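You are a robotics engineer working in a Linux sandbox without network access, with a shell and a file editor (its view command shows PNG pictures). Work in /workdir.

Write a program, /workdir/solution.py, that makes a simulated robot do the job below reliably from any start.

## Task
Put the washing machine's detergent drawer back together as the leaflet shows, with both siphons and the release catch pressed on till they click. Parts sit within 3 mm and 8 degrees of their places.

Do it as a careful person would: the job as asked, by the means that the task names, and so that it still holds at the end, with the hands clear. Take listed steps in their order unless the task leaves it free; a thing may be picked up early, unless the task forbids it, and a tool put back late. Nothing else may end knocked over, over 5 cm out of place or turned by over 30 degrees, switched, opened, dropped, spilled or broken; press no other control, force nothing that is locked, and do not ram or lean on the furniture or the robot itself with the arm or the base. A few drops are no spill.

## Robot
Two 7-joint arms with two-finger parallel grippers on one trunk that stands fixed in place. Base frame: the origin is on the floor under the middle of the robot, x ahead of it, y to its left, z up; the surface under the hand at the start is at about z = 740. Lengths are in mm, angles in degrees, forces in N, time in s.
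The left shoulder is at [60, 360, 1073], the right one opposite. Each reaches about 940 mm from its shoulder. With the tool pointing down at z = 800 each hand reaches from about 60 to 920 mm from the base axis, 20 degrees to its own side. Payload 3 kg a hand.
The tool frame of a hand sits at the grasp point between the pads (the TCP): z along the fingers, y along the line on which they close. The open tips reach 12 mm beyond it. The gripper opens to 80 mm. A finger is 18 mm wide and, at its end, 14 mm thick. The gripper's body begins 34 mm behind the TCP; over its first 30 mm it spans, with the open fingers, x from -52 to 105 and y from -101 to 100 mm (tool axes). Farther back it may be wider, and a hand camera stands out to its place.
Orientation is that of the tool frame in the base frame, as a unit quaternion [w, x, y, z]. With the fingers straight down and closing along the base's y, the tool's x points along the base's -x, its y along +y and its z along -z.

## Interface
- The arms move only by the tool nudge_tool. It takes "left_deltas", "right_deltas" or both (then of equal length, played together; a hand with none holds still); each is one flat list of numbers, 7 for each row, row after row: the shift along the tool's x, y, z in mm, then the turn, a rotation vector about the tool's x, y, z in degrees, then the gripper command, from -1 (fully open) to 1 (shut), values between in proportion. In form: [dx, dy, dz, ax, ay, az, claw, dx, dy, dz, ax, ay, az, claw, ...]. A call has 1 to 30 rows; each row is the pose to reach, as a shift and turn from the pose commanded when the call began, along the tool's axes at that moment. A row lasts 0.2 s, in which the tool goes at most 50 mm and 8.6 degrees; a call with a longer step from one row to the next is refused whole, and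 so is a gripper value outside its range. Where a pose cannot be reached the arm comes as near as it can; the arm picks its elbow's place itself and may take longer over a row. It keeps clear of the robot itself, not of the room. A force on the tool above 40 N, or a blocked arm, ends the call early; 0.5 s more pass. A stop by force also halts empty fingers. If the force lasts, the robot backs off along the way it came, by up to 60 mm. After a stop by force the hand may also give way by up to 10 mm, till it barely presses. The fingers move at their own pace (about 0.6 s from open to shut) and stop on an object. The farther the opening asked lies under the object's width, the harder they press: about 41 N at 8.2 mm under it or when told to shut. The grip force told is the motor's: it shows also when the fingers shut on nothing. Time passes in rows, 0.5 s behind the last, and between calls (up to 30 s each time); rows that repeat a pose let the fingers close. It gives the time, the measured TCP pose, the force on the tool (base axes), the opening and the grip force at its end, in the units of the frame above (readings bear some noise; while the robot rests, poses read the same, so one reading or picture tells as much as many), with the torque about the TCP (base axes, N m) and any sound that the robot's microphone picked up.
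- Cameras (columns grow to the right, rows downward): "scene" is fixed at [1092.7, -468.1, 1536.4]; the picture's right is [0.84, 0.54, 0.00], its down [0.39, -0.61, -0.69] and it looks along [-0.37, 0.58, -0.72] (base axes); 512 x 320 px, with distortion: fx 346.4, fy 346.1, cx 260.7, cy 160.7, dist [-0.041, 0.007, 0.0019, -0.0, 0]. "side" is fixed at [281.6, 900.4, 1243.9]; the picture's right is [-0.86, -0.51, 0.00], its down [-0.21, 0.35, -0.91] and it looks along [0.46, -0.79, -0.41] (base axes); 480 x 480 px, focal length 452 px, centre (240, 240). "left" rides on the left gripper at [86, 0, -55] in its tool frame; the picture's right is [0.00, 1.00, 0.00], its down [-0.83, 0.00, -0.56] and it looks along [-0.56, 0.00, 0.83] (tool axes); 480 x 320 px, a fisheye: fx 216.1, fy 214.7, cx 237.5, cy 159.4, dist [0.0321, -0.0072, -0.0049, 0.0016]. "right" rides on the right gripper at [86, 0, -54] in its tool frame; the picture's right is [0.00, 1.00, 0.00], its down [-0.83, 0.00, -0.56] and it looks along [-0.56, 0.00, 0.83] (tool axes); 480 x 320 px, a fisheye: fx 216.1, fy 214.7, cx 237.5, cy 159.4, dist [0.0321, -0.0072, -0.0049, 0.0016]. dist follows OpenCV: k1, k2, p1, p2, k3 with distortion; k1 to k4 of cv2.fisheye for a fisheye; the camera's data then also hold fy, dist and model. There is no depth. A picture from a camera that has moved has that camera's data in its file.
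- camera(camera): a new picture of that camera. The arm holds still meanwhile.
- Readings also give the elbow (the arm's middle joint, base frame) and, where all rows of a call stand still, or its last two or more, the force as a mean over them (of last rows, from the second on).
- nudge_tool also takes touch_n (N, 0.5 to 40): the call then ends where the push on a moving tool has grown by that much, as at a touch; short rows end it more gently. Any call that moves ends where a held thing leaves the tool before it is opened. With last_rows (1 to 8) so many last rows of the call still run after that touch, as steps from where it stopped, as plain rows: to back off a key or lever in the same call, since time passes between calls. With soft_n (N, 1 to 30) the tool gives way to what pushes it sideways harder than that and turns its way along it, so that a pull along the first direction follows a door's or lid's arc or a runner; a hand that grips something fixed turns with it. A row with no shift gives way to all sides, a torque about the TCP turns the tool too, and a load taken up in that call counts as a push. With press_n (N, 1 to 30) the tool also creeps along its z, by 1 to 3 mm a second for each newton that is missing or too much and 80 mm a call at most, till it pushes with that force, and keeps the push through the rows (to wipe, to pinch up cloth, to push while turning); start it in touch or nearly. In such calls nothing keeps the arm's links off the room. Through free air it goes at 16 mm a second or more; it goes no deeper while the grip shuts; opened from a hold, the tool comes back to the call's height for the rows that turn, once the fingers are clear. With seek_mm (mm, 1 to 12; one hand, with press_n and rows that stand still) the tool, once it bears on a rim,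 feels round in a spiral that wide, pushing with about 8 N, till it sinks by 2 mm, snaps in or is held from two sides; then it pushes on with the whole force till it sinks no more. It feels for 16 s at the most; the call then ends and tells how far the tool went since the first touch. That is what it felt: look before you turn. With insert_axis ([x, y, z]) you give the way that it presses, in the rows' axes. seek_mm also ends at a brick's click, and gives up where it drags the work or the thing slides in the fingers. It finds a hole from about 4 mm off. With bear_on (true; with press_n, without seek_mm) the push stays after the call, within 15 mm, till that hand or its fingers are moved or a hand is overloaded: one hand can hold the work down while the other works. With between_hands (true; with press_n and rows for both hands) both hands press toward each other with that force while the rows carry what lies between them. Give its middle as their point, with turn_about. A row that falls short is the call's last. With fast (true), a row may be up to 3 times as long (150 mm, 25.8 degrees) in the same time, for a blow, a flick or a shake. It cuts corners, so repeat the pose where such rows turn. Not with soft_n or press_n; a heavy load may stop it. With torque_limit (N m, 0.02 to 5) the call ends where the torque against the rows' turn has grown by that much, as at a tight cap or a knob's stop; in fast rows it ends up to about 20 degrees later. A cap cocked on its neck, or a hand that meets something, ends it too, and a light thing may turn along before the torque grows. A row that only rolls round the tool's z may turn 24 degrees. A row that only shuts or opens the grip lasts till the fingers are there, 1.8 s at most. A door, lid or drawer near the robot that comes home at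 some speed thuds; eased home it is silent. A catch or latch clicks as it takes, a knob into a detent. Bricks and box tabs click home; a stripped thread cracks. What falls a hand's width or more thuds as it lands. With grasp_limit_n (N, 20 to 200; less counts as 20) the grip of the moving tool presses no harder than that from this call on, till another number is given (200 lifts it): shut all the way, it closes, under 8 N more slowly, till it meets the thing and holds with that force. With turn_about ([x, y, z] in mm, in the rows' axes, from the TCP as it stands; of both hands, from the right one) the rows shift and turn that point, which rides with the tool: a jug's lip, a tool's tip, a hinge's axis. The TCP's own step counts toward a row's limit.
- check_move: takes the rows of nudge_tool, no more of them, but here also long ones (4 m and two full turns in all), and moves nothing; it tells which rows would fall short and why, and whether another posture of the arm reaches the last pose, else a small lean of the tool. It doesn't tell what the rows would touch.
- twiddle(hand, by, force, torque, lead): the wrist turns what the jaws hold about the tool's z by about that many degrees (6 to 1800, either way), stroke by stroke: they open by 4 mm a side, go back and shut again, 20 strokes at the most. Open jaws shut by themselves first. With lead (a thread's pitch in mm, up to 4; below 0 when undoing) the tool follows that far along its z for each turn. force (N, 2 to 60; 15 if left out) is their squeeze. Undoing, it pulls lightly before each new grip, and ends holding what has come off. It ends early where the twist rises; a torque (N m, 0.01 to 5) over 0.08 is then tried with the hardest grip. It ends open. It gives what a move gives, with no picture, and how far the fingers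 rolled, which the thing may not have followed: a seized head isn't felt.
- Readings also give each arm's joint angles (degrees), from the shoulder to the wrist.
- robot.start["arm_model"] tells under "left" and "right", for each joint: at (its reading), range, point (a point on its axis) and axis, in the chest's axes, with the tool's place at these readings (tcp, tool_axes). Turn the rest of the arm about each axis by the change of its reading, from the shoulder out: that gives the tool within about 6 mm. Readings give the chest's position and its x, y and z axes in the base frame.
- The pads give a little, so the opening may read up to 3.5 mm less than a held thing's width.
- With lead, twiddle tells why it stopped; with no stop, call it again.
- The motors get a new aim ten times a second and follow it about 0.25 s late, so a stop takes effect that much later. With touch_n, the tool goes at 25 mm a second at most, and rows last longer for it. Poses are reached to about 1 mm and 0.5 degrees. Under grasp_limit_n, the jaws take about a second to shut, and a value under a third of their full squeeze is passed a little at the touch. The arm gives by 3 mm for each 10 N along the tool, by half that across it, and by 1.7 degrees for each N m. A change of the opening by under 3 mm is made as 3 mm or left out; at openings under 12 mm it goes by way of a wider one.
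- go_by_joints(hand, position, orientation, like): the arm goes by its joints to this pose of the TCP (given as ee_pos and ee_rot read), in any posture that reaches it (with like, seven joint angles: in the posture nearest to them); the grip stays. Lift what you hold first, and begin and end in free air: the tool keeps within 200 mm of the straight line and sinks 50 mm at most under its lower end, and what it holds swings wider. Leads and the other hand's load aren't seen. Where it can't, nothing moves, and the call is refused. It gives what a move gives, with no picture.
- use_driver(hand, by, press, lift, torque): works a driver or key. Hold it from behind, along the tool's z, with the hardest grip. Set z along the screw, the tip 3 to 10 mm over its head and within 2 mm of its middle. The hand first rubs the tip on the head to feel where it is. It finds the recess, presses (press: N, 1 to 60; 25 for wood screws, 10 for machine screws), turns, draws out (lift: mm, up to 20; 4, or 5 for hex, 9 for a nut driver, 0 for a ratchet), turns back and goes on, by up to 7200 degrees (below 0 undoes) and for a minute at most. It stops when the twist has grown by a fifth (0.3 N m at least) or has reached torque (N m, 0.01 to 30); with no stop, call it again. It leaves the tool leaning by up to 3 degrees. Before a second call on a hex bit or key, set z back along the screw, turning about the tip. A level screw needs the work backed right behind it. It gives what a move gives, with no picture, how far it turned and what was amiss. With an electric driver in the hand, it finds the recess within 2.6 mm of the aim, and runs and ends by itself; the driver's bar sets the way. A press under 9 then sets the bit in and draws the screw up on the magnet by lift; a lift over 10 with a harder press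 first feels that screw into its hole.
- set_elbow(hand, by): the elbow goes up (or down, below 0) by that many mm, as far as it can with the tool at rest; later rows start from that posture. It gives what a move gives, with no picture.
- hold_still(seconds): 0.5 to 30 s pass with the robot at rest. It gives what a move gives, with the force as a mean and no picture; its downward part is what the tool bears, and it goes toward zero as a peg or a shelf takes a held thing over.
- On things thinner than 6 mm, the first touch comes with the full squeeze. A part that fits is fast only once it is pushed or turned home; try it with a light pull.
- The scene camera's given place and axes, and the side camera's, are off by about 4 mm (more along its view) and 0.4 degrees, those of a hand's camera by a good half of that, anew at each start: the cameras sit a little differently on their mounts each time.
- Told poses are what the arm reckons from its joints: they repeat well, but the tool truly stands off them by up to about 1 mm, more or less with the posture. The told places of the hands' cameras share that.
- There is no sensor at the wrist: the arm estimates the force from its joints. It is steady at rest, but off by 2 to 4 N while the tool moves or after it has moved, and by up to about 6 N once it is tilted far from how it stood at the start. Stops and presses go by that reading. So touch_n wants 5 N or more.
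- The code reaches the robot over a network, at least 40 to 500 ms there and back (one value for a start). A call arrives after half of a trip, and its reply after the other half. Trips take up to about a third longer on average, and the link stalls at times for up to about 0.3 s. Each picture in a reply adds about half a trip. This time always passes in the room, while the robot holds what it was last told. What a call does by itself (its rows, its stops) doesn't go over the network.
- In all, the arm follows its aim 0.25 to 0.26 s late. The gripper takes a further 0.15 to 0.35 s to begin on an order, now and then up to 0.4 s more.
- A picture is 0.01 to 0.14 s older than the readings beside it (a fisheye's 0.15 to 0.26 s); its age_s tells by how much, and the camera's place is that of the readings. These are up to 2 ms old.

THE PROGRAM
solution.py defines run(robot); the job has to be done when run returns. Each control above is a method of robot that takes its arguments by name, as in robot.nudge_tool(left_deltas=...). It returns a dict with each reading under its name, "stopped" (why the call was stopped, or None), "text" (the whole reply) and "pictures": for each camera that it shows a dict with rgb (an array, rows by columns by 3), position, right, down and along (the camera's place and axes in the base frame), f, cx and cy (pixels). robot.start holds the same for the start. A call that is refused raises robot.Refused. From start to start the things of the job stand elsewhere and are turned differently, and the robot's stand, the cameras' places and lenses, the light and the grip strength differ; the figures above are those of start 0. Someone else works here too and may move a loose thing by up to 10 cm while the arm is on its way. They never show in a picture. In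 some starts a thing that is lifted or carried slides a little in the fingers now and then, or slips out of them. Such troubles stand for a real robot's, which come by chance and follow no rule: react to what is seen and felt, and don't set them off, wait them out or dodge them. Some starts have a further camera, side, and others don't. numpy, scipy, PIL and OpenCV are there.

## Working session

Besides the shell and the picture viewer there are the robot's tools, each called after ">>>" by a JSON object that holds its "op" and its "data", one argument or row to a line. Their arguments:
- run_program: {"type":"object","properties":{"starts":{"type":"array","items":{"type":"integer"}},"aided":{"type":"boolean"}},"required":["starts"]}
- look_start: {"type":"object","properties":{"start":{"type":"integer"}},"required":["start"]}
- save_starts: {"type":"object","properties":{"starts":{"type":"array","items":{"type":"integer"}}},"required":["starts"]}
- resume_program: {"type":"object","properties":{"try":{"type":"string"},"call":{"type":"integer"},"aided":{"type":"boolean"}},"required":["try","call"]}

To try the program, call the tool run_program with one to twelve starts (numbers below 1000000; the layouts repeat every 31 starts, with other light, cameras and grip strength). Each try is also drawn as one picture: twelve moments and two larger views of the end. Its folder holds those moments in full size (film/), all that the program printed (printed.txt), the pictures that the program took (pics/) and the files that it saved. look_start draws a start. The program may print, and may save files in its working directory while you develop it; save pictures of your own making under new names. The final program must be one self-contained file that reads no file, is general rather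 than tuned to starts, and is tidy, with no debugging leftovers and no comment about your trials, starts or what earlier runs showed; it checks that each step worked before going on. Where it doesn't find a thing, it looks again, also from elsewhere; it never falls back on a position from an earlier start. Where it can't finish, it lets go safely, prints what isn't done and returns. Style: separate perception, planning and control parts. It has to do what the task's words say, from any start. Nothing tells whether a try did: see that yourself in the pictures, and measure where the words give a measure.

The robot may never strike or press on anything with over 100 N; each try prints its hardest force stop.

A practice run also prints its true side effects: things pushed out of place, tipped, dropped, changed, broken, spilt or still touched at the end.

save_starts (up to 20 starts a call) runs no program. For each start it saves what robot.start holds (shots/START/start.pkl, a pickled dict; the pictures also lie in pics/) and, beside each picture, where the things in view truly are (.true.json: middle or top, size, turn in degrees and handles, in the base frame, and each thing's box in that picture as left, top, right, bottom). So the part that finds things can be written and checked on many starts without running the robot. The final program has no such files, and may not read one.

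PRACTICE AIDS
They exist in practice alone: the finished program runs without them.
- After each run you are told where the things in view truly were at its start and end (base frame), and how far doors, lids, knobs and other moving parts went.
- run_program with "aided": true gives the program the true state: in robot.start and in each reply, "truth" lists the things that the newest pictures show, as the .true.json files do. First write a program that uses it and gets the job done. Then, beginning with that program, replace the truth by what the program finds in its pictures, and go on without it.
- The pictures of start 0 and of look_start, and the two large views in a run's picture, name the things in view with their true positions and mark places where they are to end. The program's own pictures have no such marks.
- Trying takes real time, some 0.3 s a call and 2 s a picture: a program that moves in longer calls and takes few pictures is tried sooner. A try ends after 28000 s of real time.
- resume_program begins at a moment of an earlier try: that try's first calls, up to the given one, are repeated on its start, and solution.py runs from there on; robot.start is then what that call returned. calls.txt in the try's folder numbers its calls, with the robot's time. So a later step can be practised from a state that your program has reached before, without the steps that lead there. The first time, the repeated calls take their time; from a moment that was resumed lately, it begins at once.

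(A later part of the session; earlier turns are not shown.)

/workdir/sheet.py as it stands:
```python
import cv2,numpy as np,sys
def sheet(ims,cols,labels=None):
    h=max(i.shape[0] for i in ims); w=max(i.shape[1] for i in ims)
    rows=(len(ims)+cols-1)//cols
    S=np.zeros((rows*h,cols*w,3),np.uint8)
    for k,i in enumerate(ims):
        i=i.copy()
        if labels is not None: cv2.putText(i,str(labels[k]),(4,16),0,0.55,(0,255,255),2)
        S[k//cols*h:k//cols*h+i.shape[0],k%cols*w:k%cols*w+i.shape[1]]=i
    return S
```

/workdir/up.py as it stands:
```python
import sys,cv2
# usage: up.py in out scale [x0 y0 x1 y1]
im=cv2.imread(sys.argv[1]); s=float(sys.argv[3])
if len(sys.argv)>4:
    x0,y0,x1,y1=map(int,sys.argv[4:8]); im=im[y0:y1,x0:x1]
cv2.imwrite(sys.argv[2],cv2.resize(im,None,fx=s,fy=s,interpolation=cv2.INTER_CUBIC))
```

View /workdir/tmp/s0.png

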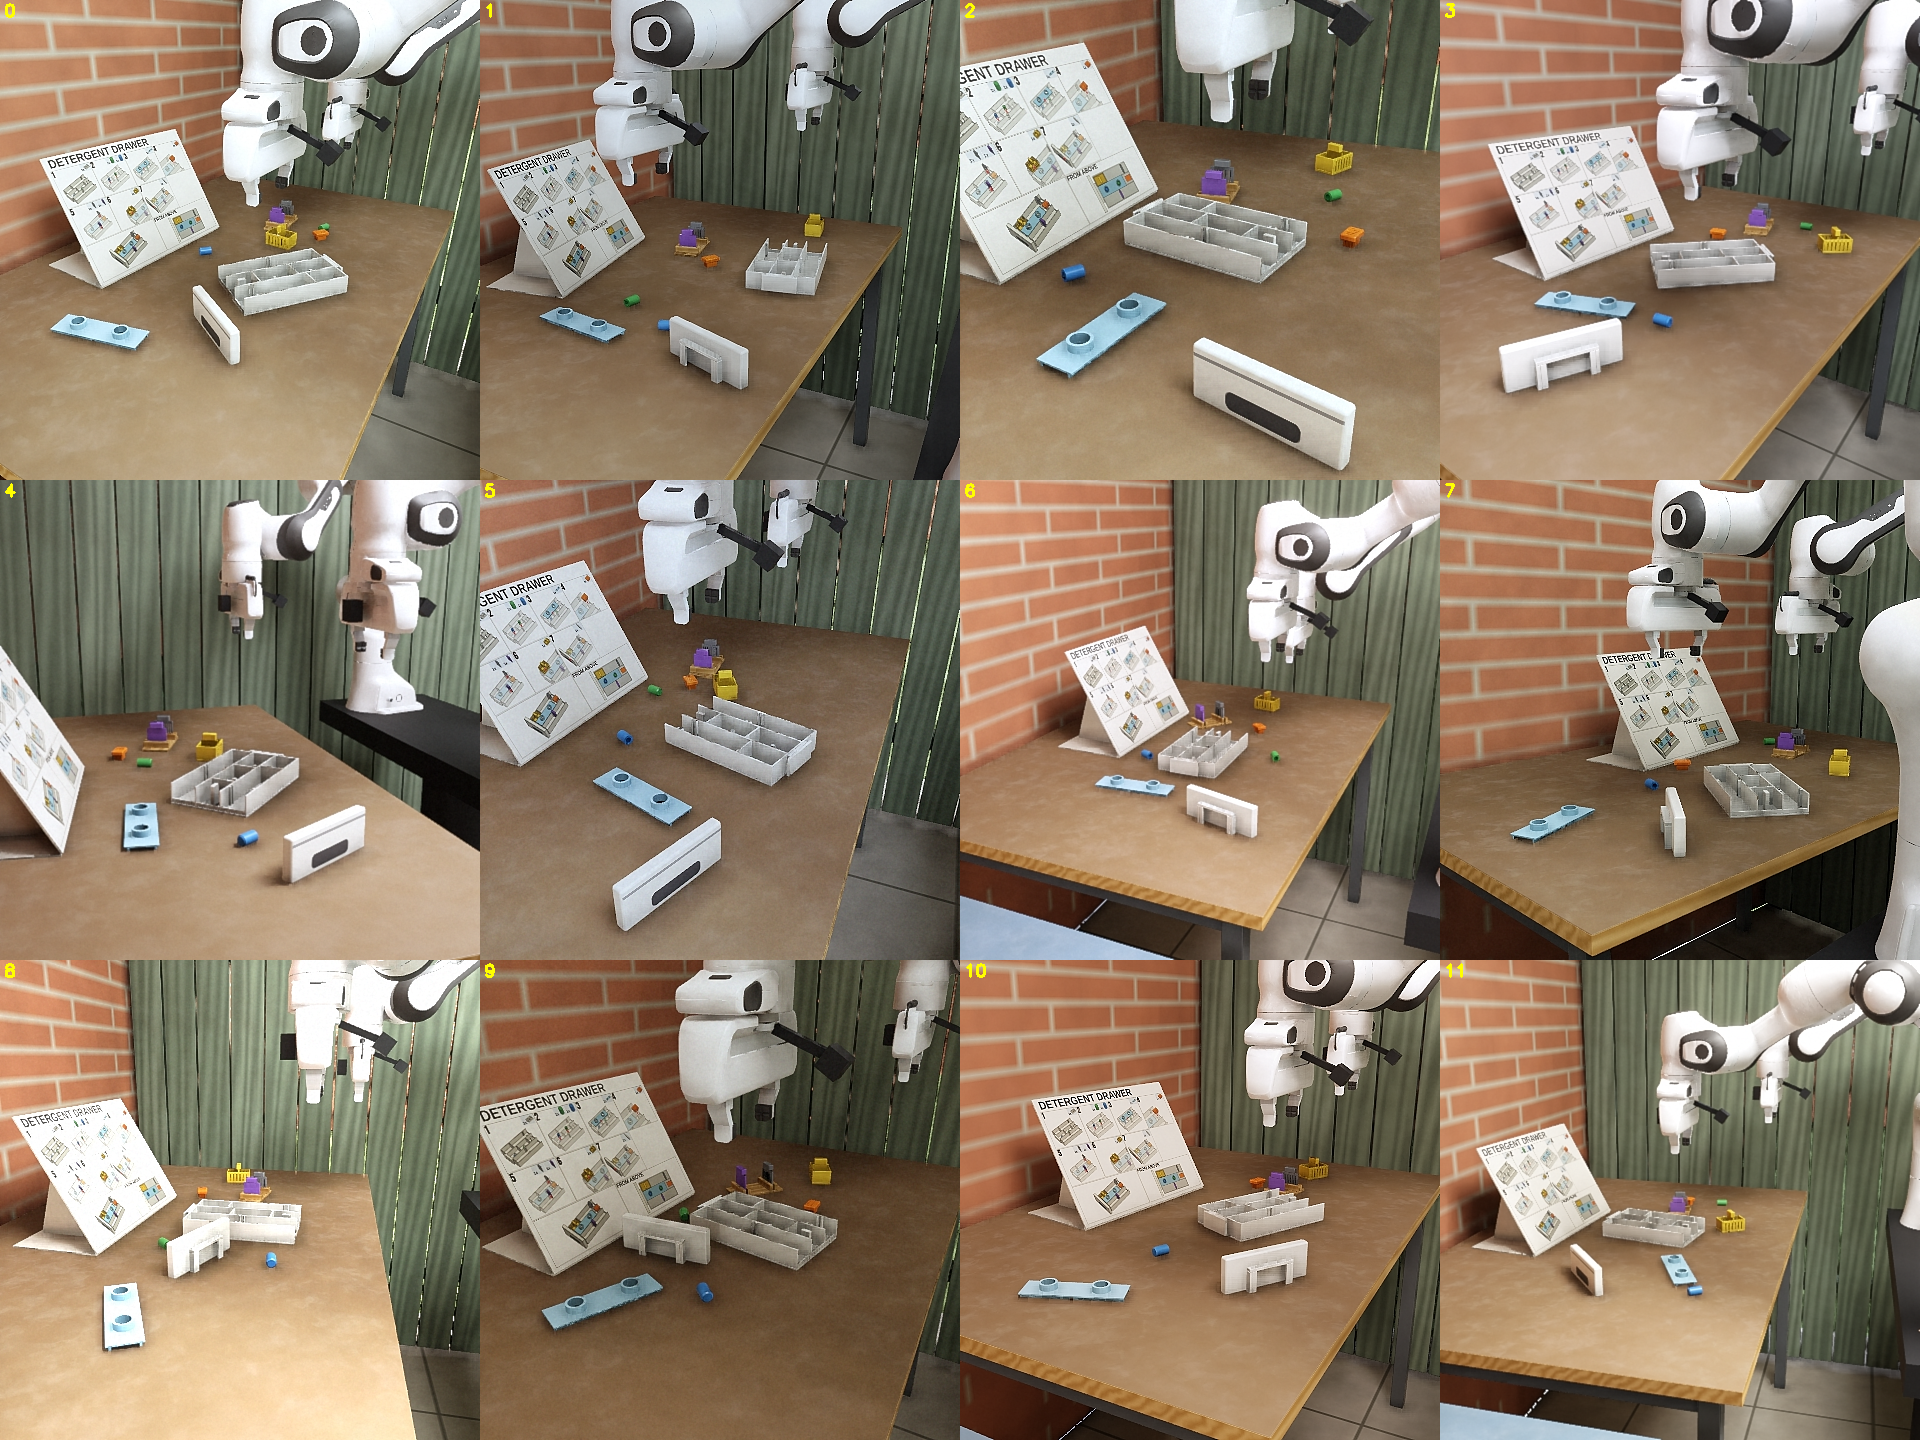

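View /workdir/tmp/s2.png

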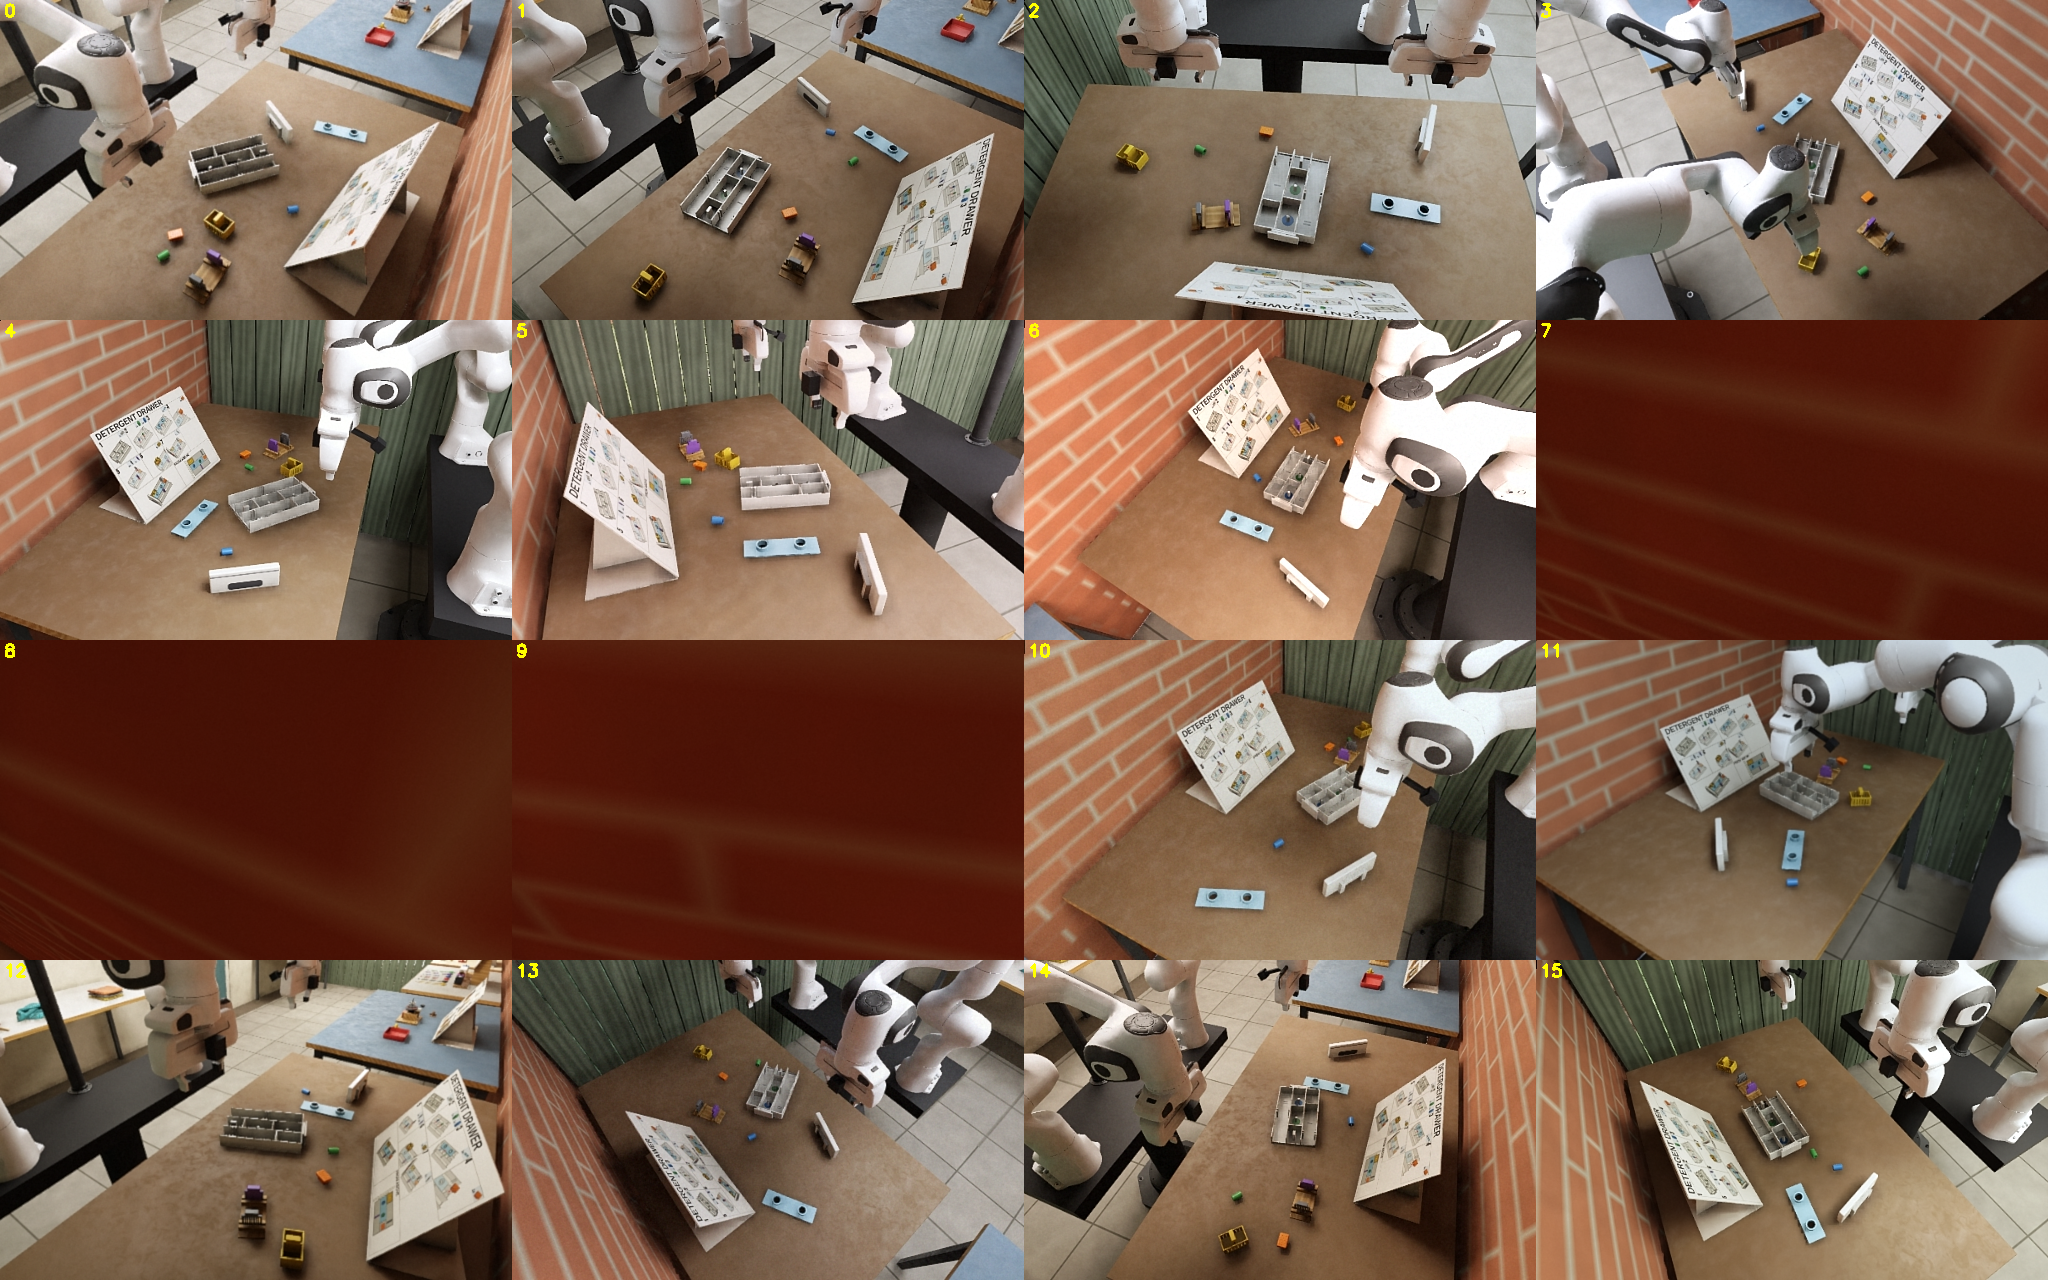

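```bash
cd /workdir; mkdir -p dev; cat > dev/base.py <<'E'
import numpy as np, cv2, pickle
from scipy.spatial.transform import Rotation as Rot

def unit(v):
    v=np.asarray(v,float); return v/np.linalg.norm(v)
def quatR(q): return Rot.from_quat([q[1],q[2],q[3],q[0]]).as_matrix()
def Rz(d): return Rot.from_euler('z',d,degrees=True).as_matrix()
def Ry(d): return Rot.from_euler('y',d,degrees=True).as_matrix()
def Rx(d): return Rot.from_euler('x',d,degrees=True).as_matrix()
DOWN=np.diag([-1.,1,-1])
CAMP=np.array([86.,0,-54.5]); CAMR=np.array([[0,1,0],[-0.8267,0,-0.5625],[-0.5625,0,0.8267]]).T
class H:
    def __init__(s,robot):
        s.r=robot; s.last=robot.start; s.grip={'left':-1,'right':-1}; s.n=0
    def pose(s,h): return np.array(s.last[h+'_ee_pos'],float),quatR(s.last[h+'_ee_rot'])
    def rows(s,h,p,R,g,step=40,astep=8):
        p0,R0=s.pose(h); d=R0.T@(np.asarray(p,float)-p0); w=Rot.from_matrix(R0.T@R).as_rotvec(degrees=True)
        n=int(max(1,np.ceil(np.linalg.norm(d)/step),np.ceil(np.linalg.norm(w)/astep)))
        return [list(d*k/n)+list(w*k/n)+[g] for k in range(1,n+1)]
    def go(s,h,p,R,g=None,step=40,astep=8,hold=1,**kw):
        if g is not None: s.grip[h]=g
        while True:
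            rows=s.rows(h,p,R,s.grip[h],step,astep); rows+= [rows[-1]]*hold
            more=len(rows)>30+hold
            s.last=s.r.nudge_tool(**{h+'_deltas':[float(x) for r in rows[:30] for x in r]},**kw)
            if s.last['stopped']: print('STOP',s.last['stopped']); break
            if not more: break
        q,Q=s.pose(h); e=np.linalg.norm(q-p); a=np.degrees(Rot.from_matrix(Q.T@R).magnitude())
        if e>2 or a>1: print('short',h,round(e,1),round(a,1),s.last[h+'_joint angles'])
        return e,a
    def campose(s,c,target,yaw_up=None):
        al=unit(np.asarray(target,float)-c); 
        dn=np.asarray(yaw_up,float); dn=unit(dn-al*(dn@al)); rt=np.cross(dn,al)
        Rc=np.column_stack([rt,dn,al]); R=Rc@CAMR.T; R=Rot.from_matrix(R).as_matrix()
        return np.asarray(c,float)-R@CAMP,R
    def snap(s,h,tag=''):
        r=s.r.camera(camera=h); s.last=r
        pickle.dump({k:v for k,v in r.items() if k!='arm_model'},open(f'snap_{s.n:03d}_{tag}.pkl','wb')); s.n+=1
        return r
E
cat > dev/e1.py <<'E'
def run(robot):
    h=H(robot)
    print(robot.start.get('truth'))
    p,R=h.pose('left')
    h.go('left',p+[0,-30,0],R)
    print(h.last.keys()); print(h.last['text']); print(h.last['pictures'].keys())
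    r=h.snap('left'); print(r['text']); print(r.get('truth'))
    print(robot.check_move(left_deltas=[-300,0,0,0,0,0,-1]))
    print(robot.check_move(left_deltas=[-100,0,0,0,0,0,-1,-500,0,0,0,0,0,-1]))
    h.go('left',[700,150,1050],Ry(-20)@DOWN)
    r=h.snap('left'); print(r.get('truth'))
    r=h.snap('scene'); print(r.get('truth'))
E
cat dev/base.py dev/e1.py > solution.py
```

```text
(no output)
```

>>> {"op": "run_program", "data": {
  "starts": [0],
  "aided": true
}}

```text
start 0: the program crashed; ended at 3 s after 4 calls; force stops 0; side effects: none; picture: runs/004_start0/film.png
truly, at the start (base frame, mm): detergent drawer shell middle [635.0, 102.0, 760.0], turned 53.0 degrees; liquid gate middle [793.0, -187.0, 774.0], turned -87.0 degrees; fluff sieve middle [797.0, -256.0, 774.0], turned -87.0 degrees; tab basket middle [735.0, -95.0, 767.0], turned -4.0 degrees; siphon cover middle [852.0, 434.0, 750.0], turned 12.0 degrees; front panel middle [660.0, 330.0, 773.0], turned -123.0 degrees; blue siphon middle [873.0, 58.0, 749.0], turned -135.0 degrees; green siphon middle [670.0, -240.0, 749.0], turned 70.0 degrees; release catch middle [658.0, -181.0, 751.0], turned -128.0 degrees; slotted block middle [795.0, -221.0, 750.0], turned -87.0 degrees
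truly, at the end (base frame, mm): detergent drawer shell middle [635.0, 102.0, 760.0], turned 53.0 degrees; liquid gate middle [793.0, -187.0, 774.0], turned -87.0 degrees; fluff sieve middle [797.0, -256.0, 774.0], turned -87.0 degrees; tab basket middle [735.0, -95.0, 767.0], turned -4.0 degrees; siphon cover middle [852.0, 434.0, 750.0], turned 12.0 degrees; front panel middle [660.0, 330.0, 773.0], turned -123.0 degrees; blue siphon middle [873.0, 58.0, 749.0], turned -135.0 degrees; green siphon middle [670.0, -240.0, 749.0], turned 70.0 degrees; release catch middle [658.0, -181.0, 751.0], turned -128.0 degrees; slotted block middle [795.0, -221.0, 750.0], turned -87.0 degrees
 the last pose from here)', 'left hand would fall short': 'row 2 (row 2: the arm is stretched; short by 233.0 mm and 0.0 degrees; no clear posture reaches the last pose from here)', 'truth': [{'name': 'detergent drawer shell', 'centre': [635.0, 102.0, 760.0], 'size': [252.0, 150.0, 40.0], 'yaw': 53.0, 'tilt': 0, 'foot_top_z': [740.0, 780.0]}, {'name': 'liquid gate', 'centre': [793.0, -187.0, 774.0], 'size': [12.0, 45.0, 57.0], 'yaw': -87.0, 'tilt': 0, 'foot_top_z': [746.0, 803.0]}, {'name': 'fluff sieve', 'centre': [797.0, -256.0, 774.0], 'size': [12.0, 45.0, 57.0], 'yaw': -87.0, 'tilt': 0, 'foot_top_z': [746.0, 803.0]}, {'name': 'tab basket', 'centre': [735.0, -95.0, 767.0], 'size': [69.0, 44.0, 55.0], 'yaw': -4.0, 'tilt': 0, 'foot_top_z': [740.0, 795.0]}, {'name': 'siphon cover', 'centre': [852.0, 434.0, 750.0], 'size': [177.0, 52.0, 20.0], 'yaw': 12.0, 'tilt': 0, 'foot_top_z': [740.0, 760.0]}, {'name': 'front panel', 'centre': [660.0, 330.0, 773.0], 'size': [30.0, 170.0, 66.0], 'yaw': -123.0, 'tilt': 0, 'foot_top_z': [740.0, 806.0]}, {'name': 'blue siphon', 'centre': [873.0, 58.0, 749.0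], 'size': [19.0, 19.0, 29.0], 'yaw': -135.0, 'tilt': 90, 'foot_top_z': [740.0, 759.0]}, {'name': 'green siphon', 'centre': [670.0, -240.0, 749.0], 'size': [19.0, 19.0, 29.0], 'yaw': 70.0, 'tilt': 90, 'foot_top_z': [740.0, 759.0]}, {'name': 'release catch', 'centre': [658.0, -181.0, 751.0], 'size': [38.0, 26.0, 22.0], 'yaw': -128.0, 'tilt': 0, 'foot_top_z': [740.0, 762.0]}, {'name': 'slotted block', 'centre': [795.0, -221.0, 750.0], 'size': [120.0, 60.0, 20.0], 'yaw': -87.0, 'tilt': 0, 'foot_top_z': [740.0, 760.0]}], 'pictures': {}}
Traceback (most recent call last):
  File "solution.py", line 49, in run
    h.go('left',[700,150,1050],Ry(-20)@DOWN)
    ~~~~^^^^^^^^^^^^^^^^^^^^^^^^^^^^^^^^^^^^
  File "solution.py", line 23, in go
    rows=s.rows(h,p,R,s.grip[h],step,astep); rows+= [rows[-1]]*hold
  File "solution.py", line 17, in rows
    p0,R0=s.pose(h); d=R0.T@(np.asarray(p,float)-p0); w=Rot.from_matrix(R0.T@R).as_rotvec(degrees=True)
          ~~~~~~^^^
  File "solution.py", line 15, in pose
    def pose(s,h): return np.array(s.last[h+'_ee_pos'],float),quatR(s.last[h+'_ee_rot'])
                                   ~~~~~~^^^^^^^^^^^^^
KeyError: 'left_ee_pos'
```

```bash
cd /workdir; ls -R runs/004_start0 | head -40; cut -c1-900 runs/004_start0/printed.txt; cat runs/004_start0/calls.txt
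```

```text
runs/004_start0:
calls.txt
film
film.png
pics
printed.txt
snap_000_.pkl
solution.py

runs/004_start0/film:
00_0s.png
01_0s.png
02_0s.png
03_0s.png
04_0s.png
05_0s.png
06_3s.png
07_3s.png
08_3s.png
09_3s.png
10_3s.png
11_3s.png

runs/004_start0/pics:
000_left.json
000_left.png
000_right.json
000_right.png
000_scene.json
000_scene.png
000_side.json
000_side.png
002_left.json
002_left.png
[{'name': 'detergent drawer shell', 'centre': [635.0, 102.0, 760.0], 'size': [252.0, 150.0, 40.0], 'yaw': 53.0, 'tilt': 0, 'foot_top_z': [740.0, 780.0]}, {'name': 'liquid gate', 'centre': [793.0, -187.0, 774.0], 'size': [12.0, 45.0, 57.0], 'yaw': -87.0, 'tilt': 0, 'foot_top_z': [746.0, 803.0]}, {'name': 'fluff sieve', 'centre': [797.0, -256.0, 774.0], 'size': [12.0, 45.0, 57.0], 'yaw': -87.0, 'tilt': 0, 'foot_top_z': [746.0, 803.0]}, {'name': 'tab basket', 'centre': [735.0, -95.0, 767.0], 'size': [69.0, 44.0, 55.0], 'yaw': -4.0, 'tilt': 0, 'foot_top_z': [740.0, 795.0]}, {'name': 'siphon cover', 'centre': [852.0, 434.0, 750.0], 'size': [177.0, 52.0, 20.0], 'yaw': 12.0, 'tilt': 0, 'foot_top_z': [740.0, 760.0]}, {'name': 'front panel', 'centre': [660.0, 330.0, 773.0], 'size': [30.0, 170.0, 66.0], 'yaw': -123.0, 'tilt': 0, 'foot_top_z': [740.0, 806.0]}, {'name': 'blue siphon', 'centre': [873
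dict_keys(['stopped', 'text', 't', 'left_ee_pos', 'left_ee_rot', 'left_contact_force', 'left_moment', 'left_opening', 'left_grasp_force', 'left_joint angles', 'left_elbow', 'right_ee_pos', 'right_ee_rot', 'right_contact_force', 'right_moment', 'right_opening', 'right_grasp_force', 'right_joint angles', 'right_elbow', "left joints allow a turn about the tool's z of", 'chest position', 'chest axes', 'truth', 'pictures'])
t: 1.1
left_ee_pos: [576.5, 274.1, 1031.9]
left_ee_rot: [0.0, 0.001, 1.0, 0.001]
left_contact_force: [-0.4, 0.5, 0.3]
left_moment: [-0.17, 0.03, 0.08]
left_opening: 80.1
left_grasp_force: 0.1
left_joint angles: [5.8, -1.6, 3.7, 126.5, 0.0, 55.1, 9.3]
left_elbow: [133.0, 346.9, 1390.9]
right_ee_pos: [622.4, -181.1, 993.6]
right_ee_rot: [0.0, 0.001, 1.0, 0.0]
right_contact_force: [0.2, -0.2, 0.3]
right_moment: [0.02, 0.06, 0.03]
right_opening: 80.1
right_grasp_force: 0.1
right_joint angles: [13.4, 11.9, 4.4, 115.1, -1.1, 53.1, 18.5]
right_elbow: [200.0, -320.1, 1365.0]
left joints allow a turn about the tool's z of: [210.0, -110.0]
chest position: [-0.1, 0.2, 1073.0]
chest axes: [[1.0, 0.0, 0.0], [0.0, 1.0, 0.0], [0.0, 0.0, 1.0]]
dict_keys([])
taken
[{'name': 'detergent drawer shell', 'centre': [635.0, 102.0, 760.0], 'size': [252.0, 150.0, 40.0], 'yaw': 53.0, 'tilt': 0, 'foot_top_z': [740.0, 780.0]}, {'name': 'liquid gate', 'centre': [793.0, -187.0, 774.0], 'size': [12.0, 45.0, 57.0], 'yaw': -87.0, 'tilt': 0, 'foot_top_z': [746.0, 803.0]}, {'name': 'fluff sieve', 'centre': [797.0, -256.0, 774.0], 'size': [12.0, 45.0, 57.0], 'yaw': -87.0, 'tilt': 0, 'foot_top_z': [746.0, 803.0]}, {'name': 'tab basket', 'centre': [735.0, -95.0, 767.0], 'size': [69.0, 44.0, 55.0], 'yaw': -4.0, 'tilt': 0, 'foot_top_z': [740.0, 795.0]}, {'name': 'siphon cover', 'centre': [852.0,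 434.0, 750.0], 'size': [177.0, 52.0, 20.0], 'yaw': 12.0, 'tilt': 0, 'foot_top_z': [740.0, 760.0]}, {'name': 'front panel', 'centre': [660.0, 330.0, 773.0], 'size': [30.0, 170.0, 66.0], 'yaw': -123.0, 'tilt': 0, 'foot_top_z': [740.0, 806.0]}, {'name': 'blue siphon', 'centre': [873
{'stopped': None, 'text': 'left hand would fall short: row 1 (row 1: the arm is stretched; short by 33.0 mm and 0.0 degrees; no clear posture reaches the last pose from here; it does with the tool turned by [0.0, -30.0, 0.0] degrees about the base axes)', 'left hand would fall short': 'row 1 (row 1: the arm is stretched; short by 33.0 mm and 0.0 degrees; no clear posture reaches the last pose from here; it does with the tool turned by [0.0, -30.0, 0.0] degrees about the base axes)', 'truth': [{'name': 'detergent drawer shell', 'centre': [635.0, 102.0, 760.0], 'size': [252.0, 150.0, 40.0], 'yaw': 53.0, 'tilt': 0, 'foot_top_z': [740.0, 780.0]}, {'name': 'liquid gate', 'centre': [793.0, -187.0, 774.0], 'size': [12.0, 45.0, 57.0], 'yaw': -87.0, 'tilt': 0, 'foot_top_z': [746.0, 803.0]}, {'name': 'fluff sieve', 'centre': [797.0, -256.0, 774.0], 'size': [12.0, 45.0, 57.0], 'yaw': -87.0, 'tilt':
{'stopped': None, 'text': 'left hand would fall short: row 2 (row 2: the arm is stretched; short by 233.0 mm and 0.0 degrees; no clear posture reaches the last pose from here)', 'left hand would fall short': 'row 2 (row 2: the arm is stretched; short by 233.0 mm and 0.0 degrees; no clear posture reaches the last pose from here)', 'truth': [{'name': 'detergent drawer shell', 'centre': [635.0, 102.0, 760.0], 'size': [252.0, 150.0, 40.0], 'yaw': 53.0, 'tilt': 0, 'foot_top_z': [740.0, 780.0]}, {'name': 'liquid gate', 'centre': [793.0, -187.0, 774.0], 'size': [12.0, 45.0, 57.0], 'yaw': -87.0, 'tilt': 0, 'foot_top_z':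 [746.0, 803.0]}, {'name': 'fluff sieve', 'centre': [797.0, -256.0, 774.0], 'size': [12.0, 45.0, 57.0], 'yaw': -87.0, 'tilt': 0, 'foot_top_z': [746.0, 803.0]}, {'name': 'tab basket', 'centre': [735.0, -95.0, 767.0], 'size': [69.0, 44.0, 55.0], 'yaw': -4.0, 'tilt': 0, 'foot_top_z':
Traceback (most recent call last):
  File "solution.py", line 49, in run
    h.go('left',[700,150,1050],Ry(-20)@DOWN)
    ~~~~^^^^^^^^^^^^^^^^^^^^^^^^^^^^^^^^^^^^
  File "solution.py", line 23, in go
    rows=s.rows(h,p,R,s.grip[h],step,astep); rows+= [rows[-1]]*hold
  File "solution.py", line 17, in rows
    p0,R0=s.pose(h); d=R0.T@(np.asarray(p,float)-p0); w=Rot.from_matrix(R0.T@R).as_rotvec(degrees=True)
          ~~~~~~^^^
  File "solution.py", line 15, in pose
    def pose(s,h): return np.array(s.last[h+'_ee_pos'],float),quatR(s.last[h+'_ee_rot'])
                                   ~~~~~~^^^^^^^^^^^^^
KeyError: 'left_ee_pos'
1 1.1 s nudge_tool
2 1.4 s camera
3 2.0 s check_move
4 2.3 s check_move
```

```bash
cd /workdir; cat > dev/truth.py <<'E'
import json
def truth(i):
    T={}
    for c in ['scene','right','left','side']:
        for t in json.load(open(f'/workdir/shots/{i}/pics/000_{c}.true.json'))['things']: T[t['name']]=t
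    return T
E
cd dev; python3 -c "
from truth import *
import numpy as np
names=['detergent drawer shell','blue siphon','green siphon','siphon cover','release catch','liquid gate','fluff sieve','tab basket','front panel','drawer leaflet']
for i in range(31):
    T=truth(i); s=f'{i:2d} '
    for n in names:
        if n not in T: s+='     ?            '; continue
        c=np.array(T[n]['centre']); dl=np.hypot(c[0]-60,c[1]-360); dr=np.hypot(c[0]-60,c[1]+360)
        if n.startswith('det') or n.startswith('dra'): s+=f'({c[0]:.0f},{c[1]:4.0f},{T[n][\"yaw\"]:4.0f}) L{dl:.0f} R{dr:.0f} |'
        else: s+=f' {n.split()[-1][:3]} '+('L' if dl<dr else 'R')+f'{min(dl,dr):.0f}'
    print(s, [n for n in T if n not in names and n!='slotted block'])
"
```

```text
 0 (635, 102,  53) L630 R738 | sip L867 sip R622 cov L795 cat R624 gat R753 sie R744 bas R725 pan L601     ?             []
 1 (540,-203, -79) L740 R505 | sip L613 sip L748 cov L744 cat R693 gat R770 sie R773 bas R549 pan L462     ?             []
 2 (740,  71, 170) L739 R805 | sip L820 sip R573 cov L696 cat R591 gat R791 sie R781 bas R590 pan L475     ?             []
 3 (736,   7,  45) L763 R769 | sip L621 sip R622 cov L771 cat R799 gat R722 sie R737 bas R515 pan L640     ?             []
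 4 (633, 205,  47) L594 R805 | sip L641 sip L802 cov L782 cat R826 gat R721 sie R675 bas R674 pan L579     ?             []
 5 (613,  23, -15) L648 R673 | sip L815 sip R847 cov L662 cat R775 gat R764 sie R768 bas R691 pan L520     ?             []
 6 (733,   9, -89) L759 R768 | sip L861 sip R586 cov L749 cat R623 gat R802 sie R756 bas R676 pan L493     ?             []
 7 (605,  23, 145) L641 R666 | sip L770 sip R845 cov L673 cat R868 gat R722 sie R736 bas R538 pan L482(1037,-154, -81) L1104 R998 | []
 8 (720, -57,-180) L781 R726 | sip L613 sip L835 cov L757 cat R823 gat R684 sie R672 bas R767 pan L726     ?             []
 9 (696,   2, 171) L730 R732 | sip L632 sip L876 cov L748 cat R621 gat R787 sie R734 bas R632 pan L777     ?             []
10 (676, -80,-116) L757 R677 | sip L725 sip R672 cov L742 cat R731 gat R659 sie R644 bas R655 pan L491     ?             []
11 (797, -75, 171) L856 R790 | sip L528 sip R608 cov L623 cat R715 gat R719 sie R721 bas R570 pan L776     ?             []
12 (598, 146,-156) L579 R739 | sip L542 sip L773 cov L650 cat L826 gat R708 sie R722 bas R822 pan L724     ?             []
13 (583,  23,-149) L622 R648 | sip L759 sip R516 cov L791 cat R664 gat R840 sie R849 bas R632 pan L522     ?             []
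14 (661,  80, -77) L663 R745 | sip L826 sip R542 cov L665 cat R711 gat R746 sie R739 bas R587 pan L701     ?             []
15 (774, -16, -89) L807 R793 | sip L619 sip L683 cov L775 cat R567 gat R739 sie R739 bas R758 pan L616     ?             []
16 (548,  98, 163) L554 R669 | sip L588 sip R522 cov L740 cat R865 gat R679 sie R685 bas R780 pan L580     ?             []
17 (637,-117, -20) L749 R626 | sip L670 sip R633 cov L675 cat R815 gat R727 sie R727 bas R837 pan L640     ?             []
18 (650,  19, -44) L681 R701 | sip L523 sip R845 cov L858 cat R782 gat R641 sie R594 bas R561 pan L644     ?             []
19 (603,  53, 170) L624 R682 | sip L754 sip R648 cov L806 cat R663 gat R667 sie R663 bas R799 pan L507     ?             []
20 (703, -78,  81) L778 R702 | sip R803 sip R565 cov L591 cat R792 gat R715 sie R713 bas R487 pan L709     ?             []
21 (608, -42, -82) L680 R634 | sip L743 sip R636 cov L767 cat R595 gat R807 sie R787 bas R499 pan L678(1044,  78,-103) L1024 R1077 | []
22 (762, -36, -74) L806 R773 | sip L758 sip R569 cov L603 cat L615 gat R759 sie R749 bas R484 pan L660     ?             []
23 (584,   2,-127) L635 R637 | sip L641 sip R807 cov L744 cat R862 gat R742 sie R728 bas R530 pan L608     ?             []
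24 (743,  29, -98) L759 R786 | sip R876 sip L625 cov L780 cat R674 gat R688 sie R640 bas R846 pan L784     ?             []
25 (716, -49,  26) L773 R726 | sip L724 sip R508 cov L696 cat R847 gat R714 sie R728 bas R520 pan L648     ?             []
26 (612,  48,  90) L634 R686 | sip L577 sip R661 cov L591 cat R794 gat R741 sie R728 bas R752 pan L520     ?             []
27 (581, -17, 169) L643 R624 | sip L594 sip R799 cov L800 cat R571 gat R807 sie R764 bas R824 pan L498     ?             []
28 (649, -91,  85) L742 R648 | sip L709 sip R871 cov L765 cat R453 gat R775 sie R751 bas R825 pan L494     ?             []
29 (665, 226,  37) L620 R842 | sip L795 sip R714 cov L802 cat R667 gat R809 sie R759 bas R548 pan L616     ?             []
30 (657,  15,  13) L690 R705 | sip L513 sip R601 cov L479 cat R662 gat R778 sie R736 bas R759 pan L638     ?             []
```

```bash
cd /workdir; python3 - <<'E'
s=open('dev/base.py').read()
s=s.replace("""r=s.r.camera(camera=h); s.last=r
        pickle.dump({k:v for k,v in r.items() if k!='arm_model'},open(f'snap_{s.n:03d}_{tag}.pkl','wb')); s.n+=1""",
"""r=s.r.camera(camera=h)
        d=dict(s.last); d.update(r); d.pop('arm_model',None); d['cam']=h
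        pickle.dump(d,open(f'snap_{s.n:03d}_{tag}.pkl','wb')); s.n+=1""")
open('dev/base.py','w').write(s)
E
cat > dev/e1.py <<'E'
def run(robot):
    h=H(robot)
    c=np.array([1037.,-154,873]); R=Rz(-81+90)
    bot=np.array([-96.,0,-133]); up=unit([153,0,265]); nrm=np.array([-up[2],0,up[0]])
    p,Q=h.pose('left'); h.go('left',[500,450,1100],Q)
    for v in (255,160,70):
        for u in ((150,50,-50,-150) if v!=160 else (-150,-50,50,150)):
            t=c+R@(bot+up*v+[0,u,0])
            p,Q=h.campose(t+R@nrm*145,t,R@up)
            h.go('right',p,Q,step=25,touch_n=15) if False else h.go('right',p,Q,step=25)
            h.snap('right',f'leaf')
E
cat dev/base.py dev/e1.py > solution.py
```

```text
(no output)
```

>>> {"op": "run_program", "data": {
  "starts": [7],
  "aided": true
}}

```text
start 7: the program ran to its end; ended at 25 s after 25 calls; force stops 0; side effects: none; picture: runs/005_start7/film.png
truly, at the start (base frame, mm): detergent drawer shell middle [605.0, 23.0, 760.0], turned 145.0 degrees; liquid gate middle [781.0, -328.0, 774.0], turned -78.0 degrees; fluff sieve middle [795.0, -397.0, 774.0], turned -78.0 degrees; tab basket middle [593.0, -284.0, 767.0], turned -61.0 degrees; siphon cover middle [731.0, 408.0, 750.0], turned 110.0 degrees; front panel middle [539.0, 310.0, 773.0], turned 51.0 degrees; blue siphon middle [793.0, 125.0, 749.0], turned 166.0 degrees; green siphon middle [903.0, -418.0, 749.0], turned -124.0 degrees; release catch middle [867.0, -40.0, 751.0], turned 46.0 degrees; slotted block middle [788.0, -363.0, 750.0], turned -78.0 degrees; drawer leaflet middle [1037.0, -154.0, 873.0], turned -81.0 degrees
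truly, at the end (base frame, mm): detergent drawer shell middle [605.0, 23.0, 760.0], turned 145.0 degrees; liquid gate middle [781.0, -328.0, 774.0], turned -78.0 degrees; fluff sieve middle [795.0, -397.0, 774.0], turned -78.0 degrees; tab basket middle [593.0, -284.0, 767.0], turned -61.0 degrees; siphon cover middle [731.0, 408.0, 750.0], turned 110.0 degrees; front panel middle [539.0, 310.0, 773.0], turned 51.0 degrees; blue siphon middle [793.0, 125.0, 749.0], turned 166.0 degrees; green siphon middle [903.0, -418.0, 749.0], turned -124.0 degrees; release catch middle [867.0, -40.0, 751.0], turned 46.0 degrees; drawer leaflet middle [1037.0, -154.0, 873.0], turned -81.0 degrees; slotted block middle [788.0, -363.0, 750.0], turned -78.0 degrees
short right 183.9 11.7 [17.3, 63.7, 4.2, 29.2, -7.1, 72.9, 15.0]
short right 173.1 11.7 [17.2, 63.5, 4.2, 29.7, -7.1, 72.6, 15.0]
short right 212.9 11.6 [17.3, 64.7, 4.1, 27.5, -6.9, 73.4, 14.8]
short right 282.7 11.6 [17.2, 65.0, 4.0, 27.0, -6.8, 73.5, 14.5]
short right 259.0 10.9 [16.3, 65.4, 4.1, 27.0, -6.5, 72.4, 13.2]
short right 177.9 10.4 [16.0, 65.8, 4.1, 26.9, -6.5, 71.7, 12.9]
short right 136.7 10.3 [16.0, 66.0, 4.0, 26.8, -6.4, 71.5, 12.9]
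short right 160.0 10.1 [17.2, 65.2, 0.1, 28.6, -3.0, 70.1, 12.4]
short right 174.7 9.3 [17.9, 65.8, -0.9, 29.3, -2.1, 68.1, 12.1]
short right 134.4 8.0 [17.6, 69.5, -1.0, 26.0, -2.3, 66.4, 12.0]
short right 133.2 5.7 [15.5, 74.9, -1.1, 21.3, -1.6, 63.5, 8.8]
short right 153.4 4.2 [11.6, 75.9, -0.2, 23.9, -1.1, 58.4, 4.3]
```

```bash
cd /workdir; ls runs/005_start7/pics; python3 up.py runs/005_start7/pics/014_right.png tmp/a.png 3
```

```text
000_left.json
000_left.png
000_right.json
000_right.png
000_scene.json
000_scene.png
000_side.json
000_side.png
004_right.json
004_right.png
006_right.json
006_right.png
008_right.json
008_right.png
010_right.json
010_right.png
013_right.json
013_right.png
015_right.json
015_right.png
017_right.json
017_right.png
020_right.json
020_right.png
022_right.json
022_right.png
024_right.json
024_right.png
027_right.json
027_right.png
029_right.json
029_right.png[ WARN:0@0.008] global loadsave.cpp:275 findDecoder imread_('runs/005_start7/pics/014_right.png'): can't open/read file: check file path/integrity
Traceback (most recent call last):
  File "/workdir/up.py", line 6, in <module>
    cv2.imwrite(sys.argv[2],cv2.resize(im,None,fx=s,fy=s,interpolation=cv2.INTER_CUBIC))
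                            ~~~~~~~~~~^^^^^^^^^^^^^^^^^^^^^^^^^^^^^^^^^^^^^^^^^^^^^^^^^
cv2.error: OpenCV(4.12.0) /io/opencv/modules/imgproc/src/resize.cpp:4208: error: (-215:Assertion failed) !ssize.empty() in function 'resize'
```

View /workdir/runs/005_start7/film.png

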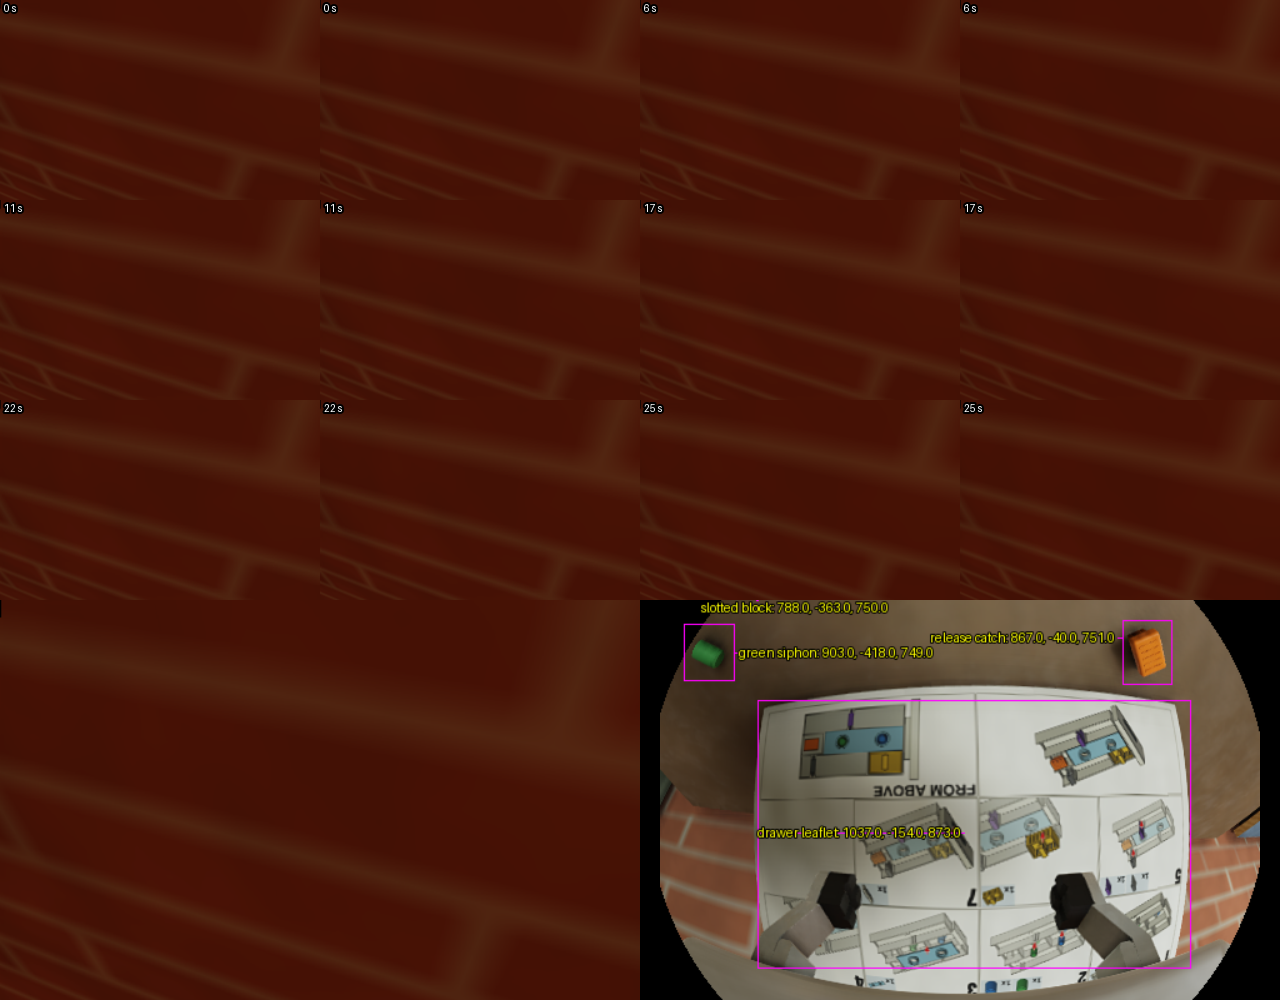

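```bash
cd /workdir; cat > dev/cam.py <<'E'
import numpy as np, cv2, pickle, glob
class Cam:
    def __init__(s,p):
        s.p=np.array(p['position'],float); R=np.column_stack([p['right'],p['down'],p['along']]).astype(float)
        u,_,v=np.linalg.svd(R); s.R=u@v
        s.f=p['f']; s.fy=p.get('fy',p['f']); s.cx=p['cx']; s.cy=p['cy']; s.d=np.array(p.get('dist',[0]*5),float); s.model=p.get('model','pin')
        s.rgb=p.get('rgb')
    def project(s,P):
        Q=(np.asarray(P,float)-s.p)@s.R
        if s.model=='fisheye':
            r=np.hypot(Q[...,0],Q[...,1])+1e-9; t=np.arctan2(r,Q[...,2]); t2=t*t
            k=t*(1+t2*(s.d[0]+t2*(s.d[1]+t2*(s.d[2]+t2*s.d[3]))))/r
            return np.stack([s.cx+s.f*k*Q[...,0],s.cy+s.fy*k*Q[...,1]],-1)
        x=Q[...,0]/Q[...,2]; y=Q[...,1]/Q[...,2]; r2=x*x+y*y; d=s.d
        k=1+r2*(d[0]+r2*(d[1]+r2*d[4]))
        return np.stack([s.cx+s.f*(x*k+2*d[2]*x*y+d[3]*(r2+2*x*x)),s.cy+s.fy*(y*k+d[2]*(r2+2*y*y)+2*d[3]*x*y)],-1)
    def rays(s,uv):
        uv=np.asarray(uv,float); x=(uv[...,0]-s.cx)/s.f; y=(uv[...,1]-s.cy)/s.fy
        rd=np.hypot(x,y)+1e-12; t=rd.copy()
        for _ in range(10):
            t2=t*t; t=rd/(1+t2*(s.d[0]+t2*(s.d[1]+t2*(s.d[2]+t2*s.d[3]))))
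        return np.stack([np.sin(t)*x/rd,np.sin(t)*y/rd,np.cos(t)],-1)@s.R.T
    def onz(s,uv,z):
        r=s.rays(uv); return s.p+r*((z-s.p[2])/r[...,2])[...,None]
    def rect(s,o,ex,ey,w,h,res):
        u,v=np.meshgrid(np.arange(0,w,res),np.arange(0,h,res))
        P=np.asarray(o)+u[...,None]*np.asarray(ex)+v[...,None]*np.asarray(ey)
        m=s.project(P).astype(np.float32)
        return cv2.remap(s.rgb[...,::-1].copy(),m[...,0],m[...,1],cv2.INTER_CUBIC)
def snaps(run,tag=''):
    out=[]
    for f in sorted(glob.glob(f'/workdir/runs/{run}*/snap_*{tag}*.pkl')):
        d=pickle.load(open(f,'rb')); c=Cam(d['pictures'][d['cam']]); c.data=d; c.file=f; out.append(c)
    return out
E
cd dev; python3 -c "
from cam import *
from base import *
import sys; sys.path.append('..')
from sheet import sheet
S=snaps('005')
c=np.array([1037.,-154,873]); R=Rz(9)
bot=np.array([-96.,0,-133]); up=unit([153,0,265])
o=c+R@(bot+up*320+[0,220,0])
for k in (1,6,10):
  cv2.imwrite(f'../tmp/l{k}.png',S[k].rect(o,R@[0,-1,0],-R@up,440,330,0.3))
"
```

```text
(no output)
```

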